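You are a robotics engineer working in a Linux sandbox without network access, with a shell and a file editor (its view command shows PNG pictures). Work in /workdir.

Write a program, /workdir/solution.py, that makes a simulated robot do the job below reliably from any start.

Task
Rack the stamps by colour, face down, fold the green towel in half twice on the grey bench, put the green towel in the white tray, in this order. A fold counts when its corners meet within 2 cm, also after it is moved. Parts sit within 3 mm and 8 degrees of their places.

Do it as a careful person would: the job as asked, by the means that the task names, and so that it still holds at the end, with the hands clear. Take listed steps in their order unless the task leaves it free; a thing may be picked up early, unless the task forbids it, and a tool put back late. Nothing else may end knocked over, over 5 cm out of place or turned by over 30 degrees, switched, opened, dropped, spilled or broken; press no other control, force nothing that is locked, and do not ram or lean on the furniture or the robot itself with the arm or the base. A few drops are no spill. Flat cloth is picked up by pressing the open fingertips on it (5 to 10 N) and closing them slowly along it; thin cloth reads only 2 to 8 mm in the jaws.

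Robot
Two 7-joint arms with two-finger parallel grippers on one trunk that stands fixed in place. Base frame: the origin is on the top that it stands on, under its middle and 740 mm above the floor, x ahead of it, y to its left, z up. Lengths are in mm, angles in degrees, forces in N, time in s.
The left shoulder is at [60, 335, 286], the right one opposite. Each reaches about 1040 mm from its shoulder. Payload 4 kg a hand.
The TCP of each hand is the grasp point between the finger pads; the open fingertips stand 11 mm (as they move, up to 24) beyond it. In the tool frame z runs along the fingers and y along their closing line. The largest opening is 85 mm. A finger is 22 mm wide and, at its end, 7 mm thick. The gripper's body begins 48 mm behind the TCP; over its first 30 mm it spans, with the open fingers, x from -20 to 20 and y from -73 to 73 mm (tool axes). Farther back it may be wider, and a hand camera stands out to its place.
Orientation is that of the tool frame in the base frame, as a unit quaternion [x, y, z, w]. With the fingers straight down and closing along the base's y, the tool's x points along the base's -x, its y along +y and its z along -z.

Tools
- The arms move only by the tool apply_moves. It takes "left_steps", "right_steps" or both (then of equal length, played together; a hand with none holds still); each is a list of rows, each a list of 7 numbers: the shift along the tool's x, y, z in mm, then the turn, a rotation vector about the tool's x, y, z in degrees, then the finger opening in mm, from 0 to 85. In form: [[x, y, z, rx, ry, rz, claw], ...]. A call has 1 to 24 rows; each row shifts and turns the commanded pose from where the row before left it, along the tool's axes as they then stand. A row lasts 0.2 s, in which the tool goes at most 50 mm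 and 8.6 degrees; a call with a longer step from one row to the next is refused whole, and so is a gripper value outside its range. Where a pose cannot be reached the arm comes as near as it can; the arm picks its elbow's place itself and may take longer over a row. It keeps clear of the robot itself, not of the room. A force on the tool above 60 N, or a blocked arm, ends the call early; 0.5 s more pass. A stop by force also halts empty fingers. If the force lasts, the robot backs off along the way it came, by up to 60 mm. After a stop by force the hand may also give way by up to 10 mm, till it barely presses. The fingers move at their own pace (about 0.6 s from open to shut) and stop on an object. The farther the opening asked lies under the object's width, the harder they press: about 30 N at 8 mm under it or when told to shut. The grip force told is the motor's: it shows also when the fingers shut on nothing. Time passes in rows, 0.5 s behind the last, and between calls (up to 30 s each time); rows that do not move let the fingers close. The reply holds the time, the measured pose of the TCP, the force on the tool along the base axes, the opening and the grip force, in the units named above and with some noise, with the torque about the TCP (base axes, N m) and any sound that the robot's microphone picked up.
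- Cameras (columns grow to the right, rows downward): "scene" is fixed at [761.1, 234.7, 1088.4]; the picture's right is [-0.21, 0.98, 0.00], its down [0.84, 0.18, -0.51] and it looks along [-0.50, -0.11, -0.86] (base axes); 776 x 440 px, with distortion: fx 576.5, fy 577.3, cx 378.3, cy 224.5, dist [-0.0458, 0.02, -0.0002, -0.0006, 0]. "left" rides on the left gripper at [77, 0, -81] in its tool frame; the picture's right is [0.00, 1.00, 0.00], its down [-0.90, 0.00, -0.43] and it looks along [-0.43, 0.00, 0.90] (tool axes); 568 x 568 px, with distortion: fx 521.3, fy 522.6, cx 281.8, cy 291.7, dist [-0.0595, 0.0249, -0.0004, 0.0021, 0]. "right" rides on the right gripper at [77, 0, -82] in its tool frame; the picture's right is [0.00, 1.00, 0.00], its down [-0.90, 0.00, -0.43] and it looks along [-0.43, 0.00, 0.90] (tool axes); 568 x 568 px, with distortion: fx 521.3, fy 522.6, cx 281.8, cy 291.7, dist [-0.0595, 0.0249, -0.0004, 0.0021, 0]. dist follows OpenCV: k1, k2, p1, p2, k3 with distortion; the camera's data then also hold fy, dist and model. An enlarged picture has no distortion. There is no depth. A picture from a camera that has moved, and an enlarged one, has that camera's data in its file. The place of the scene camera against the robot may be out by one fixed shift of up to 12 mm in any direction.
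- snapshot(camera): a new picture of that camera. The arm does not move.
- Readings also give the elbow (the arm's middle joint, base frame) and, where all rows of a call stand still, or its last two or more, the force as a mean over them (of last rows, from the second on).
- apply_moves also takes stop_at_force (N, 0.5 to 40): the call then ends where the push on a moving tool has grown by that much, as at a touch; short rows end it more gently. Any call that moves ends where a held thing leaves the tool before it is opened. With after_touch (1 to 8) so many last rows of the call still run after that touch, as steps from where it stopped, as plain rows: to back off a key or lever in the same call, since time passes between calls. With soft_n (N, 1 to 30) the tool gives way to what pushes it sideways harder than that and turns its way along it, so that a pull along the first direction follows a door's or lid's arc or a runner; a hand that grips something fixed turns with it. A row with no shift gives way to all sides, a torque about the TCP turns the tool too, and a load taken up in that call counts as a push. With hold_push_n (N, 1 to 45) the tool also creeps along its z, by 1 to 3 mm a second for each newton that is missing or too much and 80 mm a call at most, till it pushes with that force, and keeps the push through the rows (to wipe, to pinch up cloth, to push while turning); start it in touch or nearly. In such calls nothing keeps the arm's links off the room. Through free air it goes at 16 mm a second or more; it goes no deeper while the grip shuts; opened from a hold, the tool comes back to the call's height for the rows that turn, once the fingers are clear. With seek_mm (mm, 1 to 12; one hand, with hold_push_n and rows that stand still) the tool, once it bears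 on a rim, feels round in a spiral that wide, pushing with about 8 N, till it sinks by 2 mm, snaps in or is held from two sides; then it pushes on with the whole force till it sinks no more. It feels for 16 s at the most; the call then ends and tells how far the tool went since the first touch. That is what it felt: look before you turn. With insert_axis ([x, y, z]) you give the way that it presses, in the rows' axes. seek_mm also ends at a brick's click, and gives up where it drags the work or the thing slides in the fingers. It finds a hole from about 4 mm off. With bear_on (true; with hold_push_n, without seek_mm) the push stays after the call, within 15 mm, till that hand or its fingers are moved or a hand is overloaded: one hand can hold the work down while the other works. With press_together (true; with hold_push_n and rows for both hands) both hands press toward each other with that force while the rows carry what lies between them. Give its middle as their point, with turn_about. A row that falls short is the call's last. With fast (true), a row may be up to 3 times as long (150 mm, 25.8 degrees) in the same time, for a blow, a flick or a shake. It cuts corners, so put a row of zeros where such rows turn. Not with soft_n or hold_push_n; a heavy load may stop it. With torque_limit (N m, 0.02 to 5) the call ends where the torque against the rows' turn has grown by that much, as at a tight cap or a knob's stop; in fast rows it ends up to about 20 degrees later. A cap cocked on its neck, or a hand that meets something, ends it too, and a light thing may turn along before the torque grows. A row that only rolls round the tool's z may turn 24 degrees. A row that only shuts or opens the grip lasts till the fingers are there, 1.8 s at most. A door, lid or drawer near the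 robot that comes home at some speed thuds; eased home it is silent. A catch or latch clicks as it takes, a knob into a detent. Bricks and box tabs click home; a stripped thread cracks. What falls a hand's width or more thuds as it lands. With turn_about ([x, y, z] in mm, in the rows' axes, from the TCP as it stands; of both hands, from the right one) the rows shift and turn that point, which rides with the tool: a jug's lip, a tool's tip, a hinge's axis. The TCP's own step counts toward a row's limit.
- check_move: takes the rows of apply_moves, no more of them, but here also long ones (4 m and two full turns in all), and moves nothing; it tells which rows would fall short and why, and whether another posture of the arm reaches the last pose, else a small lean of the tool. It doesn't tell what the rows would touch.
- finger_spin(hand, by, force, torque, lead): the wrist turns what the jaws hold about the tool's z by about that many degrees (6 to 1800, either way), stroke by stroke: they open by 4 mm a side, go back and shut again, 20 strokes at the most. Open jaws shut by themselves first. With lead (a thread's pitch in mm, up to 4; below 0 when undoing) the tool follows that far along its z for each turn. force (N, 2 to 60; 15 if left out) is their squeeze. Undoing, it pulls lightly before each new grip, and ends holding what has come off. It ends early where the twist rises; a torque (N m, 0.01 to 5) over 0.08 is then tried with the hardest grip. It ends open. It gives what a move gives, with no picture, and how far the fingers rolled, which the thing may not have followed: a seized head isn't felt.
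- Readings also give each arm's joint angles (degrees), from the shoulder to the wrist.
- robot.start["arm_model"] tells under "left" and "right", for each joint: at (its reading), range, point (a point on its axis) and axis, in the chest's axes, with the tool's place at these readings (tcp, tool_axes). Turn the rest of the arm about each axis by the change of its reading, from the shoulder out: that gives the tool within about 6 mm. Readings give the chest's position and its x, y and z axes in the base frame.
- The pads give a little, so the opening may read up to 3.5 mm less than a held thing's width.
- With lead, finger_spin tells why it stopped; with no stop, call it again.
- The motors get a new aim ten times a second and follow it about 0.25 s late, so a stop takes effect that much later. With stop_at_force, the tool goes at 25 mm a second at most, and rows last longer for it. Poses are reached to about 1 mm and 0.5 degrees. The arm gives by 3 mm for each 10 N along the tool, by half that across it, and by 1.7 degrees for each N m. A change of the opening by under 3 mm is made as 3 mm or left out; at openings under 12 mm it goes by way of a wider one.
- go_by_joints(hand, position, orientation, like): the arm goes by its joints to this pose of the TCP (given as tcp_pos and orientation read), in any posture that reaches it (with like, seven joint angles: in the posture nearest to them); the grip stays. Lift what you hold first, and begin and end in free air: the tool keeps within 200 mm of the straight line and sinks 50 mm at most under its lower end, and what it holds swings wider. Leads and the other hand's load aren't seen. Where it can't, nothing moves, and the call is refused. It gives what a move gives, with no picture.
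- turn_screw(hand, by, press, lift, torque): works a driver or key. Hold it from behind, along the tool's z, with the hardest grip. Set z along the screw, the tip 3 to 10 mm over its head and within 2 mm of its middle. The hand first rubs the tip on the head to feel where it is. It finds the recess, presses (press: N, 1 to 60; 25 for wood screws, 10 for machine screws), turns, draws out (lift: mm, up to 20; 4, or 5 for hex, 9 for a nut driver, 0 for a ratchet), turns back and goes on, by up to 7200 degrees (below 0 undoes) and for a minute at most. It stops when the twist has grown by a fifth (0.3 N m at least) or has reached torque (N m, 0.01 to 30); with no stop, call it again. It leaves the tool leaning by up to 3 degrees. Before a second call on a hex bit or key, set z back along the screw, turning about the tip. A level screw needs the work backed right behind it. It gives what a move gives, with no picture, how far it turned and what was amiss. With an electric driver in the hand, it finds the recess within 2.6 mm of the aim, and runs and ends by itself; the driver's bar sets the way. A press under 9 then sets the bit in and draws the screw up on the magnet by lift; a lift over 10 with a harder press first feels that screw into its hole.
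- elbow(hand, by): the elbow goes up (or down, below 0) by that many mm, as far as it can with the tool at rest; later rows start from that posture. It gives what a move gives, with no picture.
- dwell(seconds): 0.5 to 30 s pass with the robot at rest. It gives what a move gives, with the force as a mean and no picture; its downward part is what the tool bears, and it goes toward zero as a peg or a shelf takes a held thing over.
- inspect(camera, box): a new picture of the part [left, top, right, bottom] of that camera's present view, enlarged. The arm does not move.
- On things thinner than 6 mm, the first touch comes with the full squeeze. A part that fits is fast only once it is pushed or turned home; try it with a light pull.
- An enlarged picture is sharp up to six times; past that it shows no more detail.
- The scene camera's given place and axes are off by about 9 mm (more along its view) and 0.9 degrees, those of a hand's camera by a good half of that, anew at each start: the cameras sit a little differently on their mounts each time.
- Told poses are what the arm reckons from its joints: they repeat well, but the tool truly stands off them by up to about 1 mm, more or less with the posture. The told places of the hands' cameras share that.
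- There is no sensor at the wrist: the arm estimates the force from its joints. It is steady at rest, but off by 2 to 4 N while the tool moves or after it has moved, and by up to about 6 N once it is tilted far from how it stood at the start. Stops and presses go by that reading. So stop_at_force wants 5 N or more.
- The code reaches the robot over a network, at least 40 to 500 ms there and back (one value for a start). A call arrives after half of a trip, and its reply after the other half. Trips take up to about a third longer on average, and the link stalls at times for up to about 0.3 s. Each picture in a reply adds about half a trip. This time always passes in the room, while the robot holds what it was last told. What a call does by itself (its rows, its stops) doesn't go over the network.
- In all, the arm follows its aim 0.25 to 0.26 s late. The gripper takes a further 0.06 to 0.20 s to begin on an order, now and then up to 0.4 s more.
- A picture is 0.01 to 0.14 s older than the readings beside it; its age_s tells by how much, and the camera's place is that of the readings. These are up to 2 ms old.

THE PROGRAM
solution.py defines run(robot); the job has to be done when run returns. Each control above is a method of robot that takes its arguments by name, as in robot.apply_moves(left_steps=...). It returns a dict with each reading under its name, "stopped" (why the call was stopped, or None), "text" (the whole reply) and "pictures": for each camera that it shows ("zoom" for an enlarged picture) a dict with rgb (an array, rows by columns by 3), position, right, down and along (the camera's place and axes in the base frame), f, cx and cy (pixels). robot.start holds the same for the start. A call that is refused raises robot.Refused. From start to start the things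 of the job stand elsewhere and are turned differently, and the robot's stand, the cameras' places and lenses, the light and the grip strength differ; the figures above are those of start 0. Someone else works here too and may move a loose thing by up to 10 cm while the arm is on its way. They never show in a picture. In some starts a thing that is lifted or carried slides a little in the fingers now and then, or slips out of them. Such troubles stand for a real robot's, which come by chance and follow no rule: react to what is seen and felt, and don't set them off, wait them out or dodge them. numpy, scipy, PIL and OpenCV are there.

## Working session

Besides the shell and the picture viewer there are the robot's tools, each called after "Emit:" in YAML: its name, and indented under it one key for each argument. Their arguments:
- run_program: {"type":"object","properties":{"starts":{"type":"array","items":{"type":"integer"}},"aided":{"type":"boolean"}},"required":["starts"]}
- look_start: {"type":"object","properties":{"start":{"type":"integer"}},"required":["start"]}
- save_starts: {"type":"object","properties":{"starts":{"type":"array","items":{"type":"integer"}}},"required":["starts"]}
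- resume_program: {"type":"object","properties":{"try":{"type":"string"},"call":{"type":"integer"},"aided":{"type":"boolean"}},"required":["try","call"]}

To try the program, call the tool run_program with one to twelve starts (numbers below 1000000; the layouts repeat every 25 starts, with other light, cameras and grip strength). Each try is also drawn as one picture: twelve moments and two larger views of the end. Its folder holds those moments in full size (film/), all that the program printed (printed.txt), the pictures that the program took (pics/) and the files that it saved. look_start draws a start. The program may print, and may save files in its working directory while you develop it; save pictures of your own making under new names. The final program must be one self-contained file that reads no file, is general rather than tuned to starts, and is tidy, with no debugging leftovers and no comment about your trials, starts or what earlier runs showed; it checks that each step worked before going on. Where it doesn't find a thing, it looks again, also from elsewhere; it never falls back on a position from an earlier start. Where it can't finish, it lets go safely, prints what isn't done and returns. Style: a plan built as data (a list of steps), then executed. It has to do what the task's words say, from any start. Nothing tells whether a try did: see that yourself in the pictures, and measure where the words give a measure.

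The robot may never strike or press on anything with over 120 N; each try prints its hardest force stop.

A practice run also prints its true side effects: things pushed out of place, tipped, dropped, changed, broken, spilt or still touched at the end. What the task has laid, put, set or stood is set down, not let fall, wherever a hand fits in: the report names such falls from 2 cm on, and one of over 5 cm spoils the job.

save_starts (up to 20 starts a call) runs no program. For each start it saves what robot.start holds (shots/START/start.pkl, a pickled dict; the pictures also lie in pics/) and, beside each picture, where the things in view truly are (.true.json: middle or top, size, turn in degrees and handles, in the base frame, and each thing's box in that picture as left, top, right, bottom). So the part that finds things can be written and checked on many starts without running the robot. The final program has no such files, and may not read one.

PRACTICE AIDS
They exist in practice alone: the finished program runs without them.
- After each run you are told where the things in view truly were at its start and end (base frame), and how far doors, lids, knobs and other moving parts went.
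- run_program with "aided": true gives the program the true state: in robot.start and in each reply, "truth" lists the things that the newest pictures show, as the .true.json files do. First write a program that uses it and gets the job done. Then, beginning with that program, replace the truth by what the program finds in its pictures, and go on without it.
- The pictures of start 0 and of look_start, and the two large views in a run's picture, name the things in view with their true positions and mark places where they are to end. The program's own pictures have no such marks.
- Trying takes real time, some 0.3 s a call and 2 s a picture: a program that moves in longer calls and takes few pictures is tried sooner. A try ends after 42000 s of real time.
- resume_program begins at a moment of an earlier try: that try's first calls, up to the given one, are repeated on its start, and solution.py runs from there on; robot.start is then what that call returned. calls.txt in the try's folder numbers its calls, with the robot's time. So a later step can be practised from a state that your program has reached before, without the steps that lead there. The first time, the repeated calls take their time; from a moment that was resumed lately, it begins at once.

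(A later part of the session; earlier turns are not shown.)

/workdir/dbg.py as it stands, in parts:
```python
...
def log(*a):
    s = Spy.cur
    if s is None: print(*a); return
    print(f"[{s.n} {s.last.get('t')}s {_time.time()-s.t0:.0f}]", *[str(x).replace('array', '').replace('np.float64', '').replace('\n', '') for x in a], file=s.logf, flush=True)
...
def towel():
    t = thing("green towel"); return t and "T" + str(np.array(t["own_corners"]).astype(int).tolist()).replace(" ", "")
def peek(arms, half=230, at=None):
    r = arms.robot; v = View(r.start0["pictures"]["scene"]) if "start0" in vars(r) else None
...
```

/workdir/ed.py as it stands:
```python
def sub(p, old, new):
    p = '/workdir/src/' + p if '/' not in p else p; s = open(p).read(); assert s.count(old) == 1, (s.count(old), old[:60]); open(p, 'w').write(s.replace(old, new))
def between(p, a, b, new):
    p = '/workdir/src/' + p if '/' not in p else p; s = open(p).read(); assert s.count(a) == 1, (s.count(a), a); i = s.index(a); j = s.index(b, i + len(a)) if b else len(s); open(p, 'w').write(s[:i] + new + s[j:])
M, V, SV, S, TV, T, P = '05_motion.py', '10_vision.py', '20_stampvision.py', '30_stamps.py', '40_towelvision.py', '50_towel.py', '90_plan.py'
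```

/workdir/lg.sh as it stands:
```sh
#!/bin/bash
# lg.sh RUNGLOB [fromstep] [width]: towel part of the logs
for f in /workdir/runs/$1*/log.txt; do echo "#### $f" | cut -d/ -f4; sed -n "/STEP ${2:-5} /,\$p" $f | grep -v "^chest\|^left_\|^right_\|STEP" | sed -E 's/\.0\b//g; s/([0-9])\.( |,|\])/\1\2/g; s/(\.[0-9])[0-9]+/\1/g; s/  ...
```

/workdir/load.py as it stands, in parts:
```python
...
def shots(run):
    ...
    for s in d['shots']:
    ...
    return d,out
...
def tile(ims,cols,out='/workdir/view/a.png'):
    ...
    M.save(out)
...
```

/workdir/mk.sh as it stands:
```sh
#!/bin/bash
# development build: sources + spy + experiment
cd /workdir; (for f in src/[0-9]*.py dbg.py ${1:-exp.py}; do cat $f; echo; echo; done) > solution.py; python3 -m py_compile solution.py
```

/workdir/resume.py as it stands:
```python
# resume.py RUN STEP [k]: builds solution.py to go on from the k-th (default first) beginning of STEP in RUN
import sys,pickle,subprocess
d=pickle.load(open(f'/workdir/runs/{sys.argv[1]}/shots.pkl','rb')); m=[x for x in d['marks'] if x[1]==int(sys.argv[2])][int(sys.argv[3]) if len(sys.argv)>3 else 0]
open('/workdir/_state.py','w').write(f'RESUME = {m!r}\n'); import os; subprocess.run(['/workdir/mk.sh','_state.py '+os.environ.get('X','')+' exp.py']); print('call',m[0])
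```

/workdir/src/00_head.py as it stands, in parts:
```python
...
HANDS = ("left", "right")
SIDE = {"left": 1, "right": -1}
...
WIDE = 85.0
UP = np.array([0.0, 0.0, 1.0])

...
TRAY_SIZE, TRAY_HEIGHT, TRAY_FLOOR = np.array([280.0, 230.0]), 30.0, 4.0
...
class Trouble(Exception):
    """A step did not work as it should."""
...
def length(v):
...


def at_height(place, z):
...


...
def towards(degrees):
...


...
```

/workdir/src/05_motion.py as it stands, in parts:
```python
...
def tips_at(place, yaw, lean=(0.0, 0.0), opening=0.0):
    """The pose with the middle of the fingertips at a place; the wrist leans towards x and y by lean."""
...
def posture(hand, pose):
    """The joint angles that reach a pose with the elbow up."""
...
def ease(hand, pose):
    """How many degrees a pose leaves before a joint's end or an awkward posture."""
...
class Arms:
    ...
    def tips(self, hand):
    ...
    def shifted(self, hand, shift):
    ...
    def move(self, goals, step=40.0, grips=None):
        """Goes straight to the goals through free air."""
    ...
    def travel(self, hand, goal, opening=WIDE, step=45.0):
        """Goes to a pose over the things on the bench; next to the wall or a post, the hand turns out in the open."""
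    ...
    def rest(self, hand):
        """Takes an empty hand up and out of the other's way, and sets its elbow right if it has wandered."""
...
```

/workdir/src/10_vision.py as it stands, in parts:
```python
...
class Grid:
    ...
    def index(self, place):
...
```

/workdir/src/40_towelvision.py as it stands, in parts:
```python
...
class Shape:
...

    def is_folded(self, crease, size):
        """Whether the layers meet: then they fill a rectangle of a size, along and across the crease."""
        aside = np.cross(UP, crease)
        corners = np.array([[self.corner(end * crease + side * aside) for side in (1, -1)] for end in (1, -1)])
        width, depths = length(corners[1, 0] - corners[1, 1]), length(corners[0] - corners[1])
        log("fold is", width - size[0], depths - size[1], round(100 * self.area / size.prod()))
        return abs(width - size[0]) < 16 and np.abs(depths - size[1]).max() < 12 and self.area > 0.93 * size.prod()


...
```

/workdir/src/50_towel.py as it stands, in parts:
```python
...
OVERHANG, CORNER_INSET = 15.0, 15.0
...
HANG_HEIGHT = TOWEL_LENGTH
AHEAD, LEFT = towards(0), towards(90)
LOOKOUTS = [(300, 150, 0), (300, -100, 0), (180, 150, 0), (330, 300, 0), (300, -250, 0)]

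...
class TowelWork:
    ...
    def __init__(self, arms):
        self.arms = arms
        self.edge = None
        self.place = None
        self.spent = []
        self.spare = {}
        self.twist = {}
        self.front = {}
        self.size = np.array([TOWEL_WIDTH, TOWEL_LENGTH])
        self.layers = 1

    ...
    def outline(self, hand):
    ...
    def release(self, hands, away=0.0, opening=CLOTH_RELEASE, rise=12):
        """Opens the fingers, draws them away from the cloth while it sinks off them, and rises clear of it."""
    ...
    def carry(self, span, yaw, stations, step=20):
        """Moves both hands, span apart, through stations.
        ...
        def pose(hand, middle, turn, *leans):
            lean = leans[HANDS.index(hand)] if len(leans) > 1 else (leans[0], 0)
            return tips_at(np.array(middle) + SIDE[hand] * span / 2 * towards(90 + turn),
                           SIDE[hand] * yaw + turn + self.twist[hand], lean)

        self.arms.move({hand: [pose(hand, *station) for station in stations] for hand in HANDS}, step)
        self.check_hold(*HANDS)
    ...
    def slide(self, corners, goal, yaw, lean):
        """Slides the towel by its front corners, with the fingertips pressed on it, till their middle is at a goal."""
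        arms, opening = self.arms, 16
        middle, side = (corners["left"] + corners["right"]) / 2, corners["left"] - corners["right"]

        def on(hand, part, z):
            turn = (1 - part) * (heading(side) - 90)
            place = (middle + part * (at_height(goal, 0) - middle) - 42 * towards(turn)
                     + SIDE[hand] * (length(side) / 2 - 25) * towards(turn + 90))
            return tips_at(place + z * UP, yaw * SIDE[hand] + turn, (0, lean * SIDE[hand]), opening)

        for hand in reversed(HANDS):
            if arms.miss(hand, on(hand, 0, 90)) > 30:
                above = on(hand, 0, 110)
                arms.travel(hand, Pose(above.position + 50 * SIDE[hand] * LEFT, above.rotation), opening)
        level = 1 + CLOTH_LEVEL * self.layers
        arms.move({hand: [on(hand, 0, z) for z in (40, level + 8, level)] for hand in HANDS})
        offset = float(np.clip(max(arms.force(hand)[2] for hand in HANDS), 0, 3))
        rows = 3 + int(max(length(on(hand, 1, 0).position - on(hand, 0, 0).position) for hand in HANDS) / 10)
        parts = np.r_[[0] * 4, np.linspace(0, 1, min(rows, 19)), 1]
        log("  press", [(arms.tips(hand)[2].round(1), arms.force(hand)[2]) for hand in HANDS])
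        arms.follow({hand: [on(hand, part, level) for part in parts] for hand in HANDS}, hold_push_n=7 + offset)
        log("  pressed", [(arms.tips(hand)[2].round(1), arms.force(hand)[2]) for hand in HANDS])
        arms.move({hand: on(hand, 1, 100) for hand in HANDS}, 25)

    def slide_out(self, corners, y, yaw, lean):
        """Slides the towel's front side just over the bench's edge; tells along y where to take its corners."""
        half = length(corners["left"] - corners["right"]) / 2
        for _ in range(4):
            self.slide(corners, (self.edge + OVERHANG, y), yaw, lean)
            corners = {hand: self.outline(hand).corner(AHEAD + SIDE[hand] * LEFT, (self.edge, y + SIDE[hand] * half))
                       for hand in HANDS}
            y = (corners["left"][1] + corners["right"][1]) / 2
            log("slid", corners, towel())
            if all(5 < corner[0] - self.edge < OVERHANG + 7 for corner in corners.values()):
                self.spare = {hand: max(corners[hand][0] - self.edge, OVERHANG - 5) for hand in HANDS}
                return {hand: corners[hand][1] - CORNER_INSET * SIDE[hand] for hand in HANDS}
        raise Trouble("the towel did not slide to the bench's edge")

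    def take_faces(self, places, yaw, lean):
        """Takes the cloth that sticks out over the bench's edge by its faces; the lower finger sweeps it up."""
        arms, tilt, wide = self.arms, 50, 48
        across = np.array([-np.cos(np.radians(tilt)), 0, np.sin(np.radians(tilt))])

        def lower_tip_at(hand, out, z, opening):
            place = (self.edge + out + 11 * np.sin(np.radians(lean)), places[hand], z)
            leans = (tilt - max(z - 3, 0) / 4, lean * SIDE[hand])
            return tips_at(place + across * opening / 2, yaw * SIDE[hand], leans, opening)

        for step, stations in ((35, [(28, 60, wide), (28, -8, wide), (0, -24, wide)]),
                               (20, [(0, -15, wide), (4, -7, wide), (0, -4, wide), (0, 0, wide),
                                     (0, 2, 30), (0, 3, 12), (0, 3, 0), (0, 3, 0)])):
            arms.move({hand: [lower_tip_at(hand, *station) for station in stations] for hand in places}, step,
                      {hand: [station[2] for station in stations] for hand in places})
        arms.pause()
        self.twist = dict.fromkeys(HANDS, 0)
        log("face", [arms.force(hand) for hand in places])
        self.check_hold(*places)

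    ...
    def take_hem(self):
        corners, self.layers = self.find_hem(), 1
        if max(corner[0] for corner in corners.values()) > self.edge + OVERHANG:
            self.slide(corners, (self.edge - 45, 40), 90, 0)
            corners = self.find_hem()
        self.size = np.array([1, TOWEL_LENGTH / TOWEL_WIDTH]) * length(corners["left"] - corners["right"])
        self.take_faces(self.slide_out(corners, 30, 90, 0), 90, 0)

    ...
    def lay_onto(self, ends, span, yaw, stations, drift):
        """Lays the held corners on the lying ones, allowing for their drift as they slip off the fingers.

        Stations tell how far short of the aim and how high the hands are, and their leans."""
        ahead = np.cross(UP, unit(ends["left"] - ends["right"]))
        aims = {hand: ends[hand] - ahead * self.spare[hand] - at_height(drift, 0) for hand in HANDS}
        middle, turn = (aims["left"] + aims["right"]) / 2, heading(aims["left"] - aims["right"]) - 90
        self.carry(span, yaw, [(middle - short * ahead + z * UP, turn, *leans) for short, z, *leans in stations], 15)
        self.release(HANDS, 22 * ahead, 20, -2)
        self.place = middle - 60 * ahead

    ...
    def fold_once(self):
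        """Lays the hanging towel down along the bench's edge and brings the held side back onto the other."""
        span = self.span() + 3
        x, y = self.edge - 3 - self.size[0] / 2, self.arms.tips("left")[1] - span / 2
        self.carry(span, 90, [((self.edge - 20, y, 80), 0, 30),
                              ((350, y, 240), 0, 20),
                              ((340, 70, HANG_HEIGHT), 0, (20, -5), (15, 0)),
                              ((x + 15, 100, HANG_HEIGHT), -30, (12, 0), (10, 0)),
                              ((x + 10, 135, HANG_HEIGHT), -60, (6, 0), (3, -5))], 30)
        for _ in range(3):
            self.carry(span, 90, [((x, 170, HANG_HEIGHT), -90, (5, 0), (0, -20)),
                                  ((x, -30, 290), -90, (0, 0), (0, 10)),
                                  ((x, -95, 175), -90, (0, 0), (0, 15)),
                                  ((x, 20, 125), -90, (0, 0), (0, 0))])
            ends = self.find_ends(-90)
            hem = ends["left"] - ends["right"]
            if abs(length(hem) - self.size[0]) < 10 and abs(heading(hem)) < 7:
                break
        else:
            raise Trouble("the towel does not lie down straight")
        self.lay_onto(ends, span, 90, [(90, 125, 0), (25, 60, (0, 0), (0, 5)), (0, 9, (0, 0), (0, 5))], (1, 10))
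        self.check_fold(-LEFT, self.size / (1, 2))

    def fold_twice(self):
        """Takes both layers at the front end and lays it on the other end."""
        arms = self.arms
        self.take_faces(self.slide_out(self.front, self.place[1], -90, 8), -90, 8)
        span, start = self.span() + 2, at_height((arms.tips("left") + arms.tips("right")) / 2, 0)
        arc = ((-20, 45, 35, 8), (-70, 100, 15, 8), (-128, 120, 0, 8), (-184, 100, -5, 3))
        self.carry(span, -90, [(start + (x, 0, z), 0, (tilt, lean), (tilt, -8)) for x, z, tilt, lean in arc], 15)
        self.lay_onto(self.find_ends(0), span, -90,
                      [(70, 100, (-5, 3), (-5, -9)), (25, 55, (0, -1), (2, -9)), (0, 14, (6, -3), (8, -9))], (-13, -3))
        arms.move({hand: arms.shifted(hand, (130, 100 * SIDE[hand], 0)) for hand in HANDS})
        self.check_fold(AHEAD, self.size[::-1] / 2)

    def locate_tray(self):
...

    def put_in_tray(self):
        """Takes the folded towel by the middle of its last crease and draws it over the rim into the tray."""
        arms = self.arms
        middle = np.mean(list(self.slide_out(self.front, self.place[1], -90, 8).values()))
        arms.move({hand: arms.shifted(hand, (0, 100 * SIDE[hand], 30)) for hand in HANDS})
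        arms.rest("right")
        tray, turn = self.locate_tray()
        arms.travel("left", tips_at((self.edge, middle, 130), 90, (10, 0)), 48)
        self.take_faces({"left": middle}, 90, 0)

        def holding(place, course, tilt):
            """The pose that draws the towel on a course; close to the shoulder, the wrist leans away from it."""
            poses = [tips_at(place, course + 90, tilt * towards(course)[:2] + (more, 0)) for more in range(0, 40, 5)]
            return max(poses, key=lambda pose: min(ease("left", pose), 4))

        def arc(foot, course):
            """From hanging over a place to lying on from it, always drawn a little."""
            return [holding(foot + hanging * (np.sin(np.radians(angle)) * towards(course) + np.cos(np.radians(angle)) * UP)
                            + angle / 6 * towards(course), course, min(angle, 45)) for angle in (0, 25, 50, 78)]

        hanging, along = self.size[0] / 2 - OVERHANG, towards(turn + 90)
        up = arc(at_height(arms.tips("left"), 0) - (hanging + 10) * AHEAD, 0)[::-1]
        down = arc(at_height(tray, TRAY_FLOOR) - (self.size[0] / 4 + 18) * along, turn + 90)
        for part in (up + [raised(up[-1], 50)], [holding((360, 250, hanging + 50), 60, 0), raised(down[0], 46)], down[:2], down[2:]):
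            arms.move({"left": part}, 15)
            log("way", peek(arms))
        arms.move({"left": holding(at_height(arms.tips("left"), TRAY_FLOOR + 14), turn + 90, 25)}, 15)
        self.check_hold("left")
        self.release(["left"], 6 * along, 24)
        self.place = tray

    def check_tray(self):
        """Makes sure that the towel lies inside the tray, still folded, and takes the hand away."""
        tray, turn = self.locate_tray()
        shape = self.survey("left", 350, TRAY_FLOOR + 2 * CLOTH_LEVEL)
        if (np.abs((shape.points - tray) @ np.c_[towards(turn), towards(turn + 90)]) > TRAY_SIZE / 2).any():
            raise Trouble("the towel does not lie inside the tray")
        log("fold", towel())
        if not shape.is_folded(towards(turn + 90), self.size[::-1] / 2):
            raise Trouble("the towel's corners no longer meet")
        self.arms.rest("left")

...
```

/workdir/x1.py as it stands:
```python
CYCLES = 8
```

```bash
cd /workdir; ./lg.sh 046 12 | grep "way\|ease\|stop"; python3 - <<'E'
exec(open('/workdir/load.py').read())
d,vs=shots('046_start159'); tile([Image.fromarray(v.rgb.astype('uint8')).resize((400,400)) for v,s in zip(vs,d['shots']) if s['kind']=='zoom'],4)
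E
```

```text
483 [ease] left 4 5 [274 117 32] [38 31 0 139 -48 9 -83]
503 [ease] left 6 8 [478 35 24] [24 85 0 23 -21 118 64]
504 [ease] left 6 8 [468 35 18] [25 83 0 29 -20 114 65]
509 way T[[307,119,41],[283,107,57],[329,124,1],[330,122,2]]
509 [ease] left 28 29 [256 419 207] [-22 -1 0 129 2 57 20]
512 way T[[212,442,34],[195,416,54],[296,271,1],[270,288,1]]
512 [ease] left 0 8 [256 420 191] [-22 1 0 131 2 53 20]
514 way T[[211,436,5],[192,437,5],[296,279,1],[269,296,1]]
516 way T[[192,445,5],[174,450,8],[289,330,1],[260,347,1]]
```

View /workdir/view/a.png

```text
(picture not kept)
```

```bash
cd /workdir; python3 - <<'E'
exec(open('/workdir/load.py').read())
for name,p,tilt in (('grip',(452,-35,3),50),('grip y+100',(452,65,3),50),('below',(480,65,-8),50),('up',(380,-35,190),0),('over',(240,438,190),0),('touch',(240,438,130),0),('mid',(300,438,95),10),('end',(345,438,18),10),('end20',(345,438,18),20),('end+60',(345,498,18),10)):
    print(name,[(l,round(ease('right',tips_at(p,90,(tilt,-l))))) for l in (10,15,20,25,30,35,40)],posture('right',tips_at(p,90,(tilt,-25))).round(), 'left',round(ease('left',tips_at(np.add(p,(0,145,0)),-90,(tilt,0)))))
print([round(ease('left',tips_at((x,y,190),-90,(0,0)))) for x,y in ((380,200),(380,335),(340,450),(300,530))])
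E
```

```text
grip [(10, 10), (15, 15), (20, 19), (25, 22), (30, 25), (35, 28), (40, 30)] [  14.   74.    0.   57.  -35.   93. -103.] left 7
grip y+100 [(10, -6), (15, 8), (20, 15), (25, 21), (30, 25), (35, 29), (40, 32)] [  22.   78.    0.   46.  -41.   94. -113.] left 12
below [(10, -20), (15, -20), (20, 1), (25, 13), (30, 20), (35, 25), (40, 28)] [  21.   84.    0.   33.  -41.  100. -117.] left 6
up [(10, 18), (15, 17), (20, 16), (25, 15), (30, 16), (35, 16), (40, 18)] [ 26.  15.   0. 114. -33.  44. -93.] left 17
over [(10, -20), (15, -20), (20, 1), (25, 4), (30, 7), (35, 13), (40, 20)] [  74.   54.    0.   43.   -8.   59. -161.] left 7
touch [(10, -20), (15, 0), (20, 2), (25, 5), (30, 10), (35, 17), (40, 13)] [  74.   56.    0.   50.   -9.   50. -160.] left 13
mid [(10, -20), (15, -20), (20, -2), (25, 16), (30, 22), (35, 31), (40, 26)] [  65.   66.    0.   36.  -22.   60. -149.] left 26
end [(10, -20), (15, -20), (20, -20), (25, 9), (30, 21), (35, 31), (40, 26)] [  62.   75.    0.   29.  -23.   60. -145.] left 32
end20 [(10, -20), (15, -20), (20, -20), (25, -20), (30, 8), (35, 21), (40, 30)] [  58.   89.    0.    0.  -30.   80. -150.] left 42
end+60 [(10, -20), (15, -20), (20, -20), (25, -20), (30, -20), (35, 5), (40, 18)] [  64.   88.    0.    0.  -20.   74. -154.] left 36
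[12, 8, 6, 7]
```

```bash
cd /workdir && cp src_good4/50_towel.py src/ && cat > /tmp/e.py <<'E'
exec(open('/workdir/ed.py').read())
sub(T,'''- 42 * towards(turn)
''','''- behind * towards(turn)
''')
sub(T,'''        arms, opening = self.arms, 16
''','''        arms, opening, behind = self.arms, 16, 27 + max(goal[0] - self.edge, OVERHANG)
''')
between(T,'    def slide_out(','        arms, tilt, wide','''    def slide_out(self, corners, y, yaw, lean, overhang=OVERHANG):
        """Slides the towel's front side just over the bench's edge; tells along y where to take its corners."""
        half = length(corners["left"] - corners["right"]) / 2
        for _ in range(4):
            self.slide(corners, (self.edge + overhang, y), yaw, lean)
            corners = {hand: self.outline(hand).front_corner(SIDE[hand], (self.edge, y + SIDE[hand] * half))
                       for hand in HANDS}
            y = (corners["left"][1] + corners["right"][1]) / 2
            log("slid", corners, towel())
            if all(abs(corner[0] - self.edge - overhang) < 7 for corner in corners.values()):
                return {hand: corners[hand][1] - CORNER_INSET * SIDE[hand] for hand in HANDS}
        raise Trouble("the towel did not slide to the bench's edge")

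    def take_faces(self, places, yaw, leans):
        """Takes the cloth that sticks out over the bench's edge by its faces; the lower finger sweeps it up."""
''')
between(T,'            place = (self.edge + out + 11','        for step, stations in ((35','''            lean = leans[HANDS.index(hand)]
            place = (self.edge + out + 11 * np.sin(np.radians(abs(lean))), places[hand], z)
            return tips_at(place + across * opening / 2, yaw * SIDE[hand], (tilt - max(z - 3, 0) / 4, lean), opening)

''')
sub(T,'self.take_faces(self.slide_out(corners, 30, 90, 0), 90, 0)','self.take_faces(self.slide_out(corners, 30, 90, 0), 90, (0, 0))')
sub(T,'''        self.take_faces(self.slide_out(self.front, self.place[1], -90, 8), -90, 8)''','''        self.take_faces(self.slide_out(self.front, self.place[1], -90, 8), -90, (8, -8))''')
sub(T,'ends[hand] - ahead * self.spare[hand] - at_height(drift, 0)','ends[hand] - at_height(drift, 0)')
sub(T,'        self.spare = {}\n','')
sub(T,'(0, 9, (0, 0), (0, 5))], (1, 10))','(0, 9, (0, 0), (0, 5))], (1, 22))')
sub(T,'(8, -9))], (-13, -3))','(8, -9))], (-26, -1))')
between(T,'    def put_in_tray(','    def check_tray','''    def put_in_tray(self):
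        """Takes the folded towel by both ends of its last crease, hangs it into the tray and lays it down there."""
        arms, overhang, leans = self.arms, 25, (0, -30)
        places = self.slide_out(self.front, self.place[1], -90, 8, overhang)
        arms.move({hand: arms.shifted(hand, (0, 100 * SIDE[hand], 30)) for hand in HANDS})
        waiting = arms.pose("left")
        tray, turn = self.locate_tray()
        arms.travel("left", waiting, 48)
        self.take_faces({hand: places[hand] - inset * SIDE[hand] for hand, inset in zip(HANDS, (10, 15))}, -90, leans)
        span, start = self.span() + 1, at_height((arms.tips("left") + arms.tips("right")) / 2, 0)
        hanging, along = self.size[0] / 2 - overhang, towards(turn)

        def arc(foot, turn):
            """From hanging over a place to lying on from it, always drawn a little."""
            return [(foot + (hanging * np.sin(np.radians(angle)) + angle / 3) * towards(turn)
                     + hanging * np.cos(np.radians(angle)) * UP, turn, *((tilt, lean) for lean in leans))
                    for angle, tilt in ((0, 3), (25, 10), (50, 20), (75, 20))]

        up = arc(start - (hanging + 20) * AHEAD, 0)[::-1]
        down = arc(at_height(tray, TRAY_FLOOR) - (self.size[0] / 4 + 28) * along, turn)
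        over = [(place + 55 * UP, *rest) for place, *rest in (up[-1], down[0])]
        for part in (up[:2], up[2:] + over[:1], over[1:], down[:2], down[2:]):
            self.carry(span, -90, part, 20)
            log("way", peek(arms))
        self.carry(span, -90, [(at_height(down[-1][0] + 5 * along, TRAY_FLOOR + 16), *down[-1][1:])], 15)
        self.release(HANDS, 18 * along, 20, 0)
        self.place = tray
        arms.move({"right": arms.shifted("right", (0, -250, 30))})
        arms.rest("right")

''')
sub(T,'shape.is_folded(towards(turn + 90), self.size[::-1] / 2)','shape.is_folded(towards(turn), self.size[::-1] / 2)')
sub(TV,'    def is_folded(','''    def front_corner(self, side, near):
        """A corner at the bench's edge; as it may droop, the hem beside it tells how far out it is."""
        corner = self.corner(AHEAD + side * LEFT, near)
        corner[0] = self.points[np.abs(self.points[:, 1] - corner[1]) < 40, 0].max()
        return corner

    def is_folded(''')
sub(T,'AHEAD, LEFT = towards(0), towards(90)\n','')
sub('00_head.py','UP = np.array([0.0, 0.0, 1.0])','AHEAD, LEFT, UP = np.eye(3)')
E
python3 /tmp/e.py; X="x1.py" python3 resume.py 045_start159 12
```

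```text
call 479
```

Emit:
resume_program:
  try: "045_start159"
  call: 479
  aided: true

```text
start 159: the program ran to its end; ended at 3211 s after 1220 calls; force stops 0; side effects: none; picture: runs/047_start159/film.png
truly, at the start (base frame, mm): red clay stamp middle [332.0, 25.0, 25.0], turned 160.0 degrees; orange clay stamp middle [249.0, -235.0, 25.0], turned -136.0 degrees; yellow clay stamp middle [356.0, -112.0, 25.0], turned -110.0 degrees; green clay stamp middle [219.0, -13.0, 25.0], turned 124.0 degrees; blue clay stamp middle [248.0, -94.0, 25.0], turned 84.0 degrees; purple clay stamp middle [294.0, -176.0, 25.0], turned -26.0 degrees; pink clay stamp middle [411.0, -188.0, 25.0], turned 112.0 degrees; white clay stamp middle [240.0, -182.0, 25.0], turned 115.0 degrees; black clay stamp middle [361.0, 83.0, 25.0], turned 168.0 degrees; green towel middle [166.0, 168.0, 19.0], its own corners [[277.0, 230.0, 1.0], [161.0, 210.0, 2.0], [15.0, 207.0, 1.0], [135.0, 27.0, 1.0]], 35% lying open; grey bench top [100.0, 150.0, 0.0], turned 90.0 degrees; towel tray top [250.0, 510.0, 4.0], turned 90.0 degrees; white tray middle [250.0, 510.0, 15.0], turned 90.0 degrees
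truly, at the end (base frame, mm): red clay stamp middle [96.0, -214.0, 33.0], turned 101.0 degrees; orange clay stamp middle [96.0, -170.0, 33.0], turned -136.0 degrees; yellow clay stamp middle [96.0, -126.0, 33.0], turned -110.0 degrees; green clay stamp middle [141.0, -214.0, 33.0], turned -131.0 degrees; blue clay stamp middle [140.0, -169.0, 33.0], turned 99.0 degrees; purple clay stamp middle [140.0, -126.0, 33.0], turned -42.0 degrees; pink clay stamp middle [184.0, -214.0, 33.0], turned 111.0 degrees; white clay stamp middle [184.0, -170.0, 33.0], turned 115.0 degrees; black clay stamp middle [184.0, -126.0, 33.0], turned -102.0 degrees; green towel middle [247.0, 52.0, 10.0], its own corners [[252.0, 169.0, 25.0], [282.0, -70.0, 12.0], [361.0, -78.0, 1.0], [288.0, 184.0, 16.0]], 36% lying open; grey bench top [100.0, 150.0, 0.0], turned 90.0 degrees; towel tray top [250.0, 510.0, 4.0], turned 90.0 degrees; white tray middle [250.0, 510.0, 15.0], turned 90.0 degrees
put the towel in the tray: the left hand did not get to [151. 580. 206.]
put the towel in the tray: the left hand did not get to [152. 578. 204.]
take the opposite corner: the towel does not trail out
take the towel's flat side: the towel does not lie flat
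take the opposite corner: the towel does not hang open
take the towel by a short side: the fingers raise no fold in the towel
fold the towel in half: the towel's corners do not meet
take the opposite corner: the towel does not hang open
take the towel's flat side: the towel does not lie flat
```

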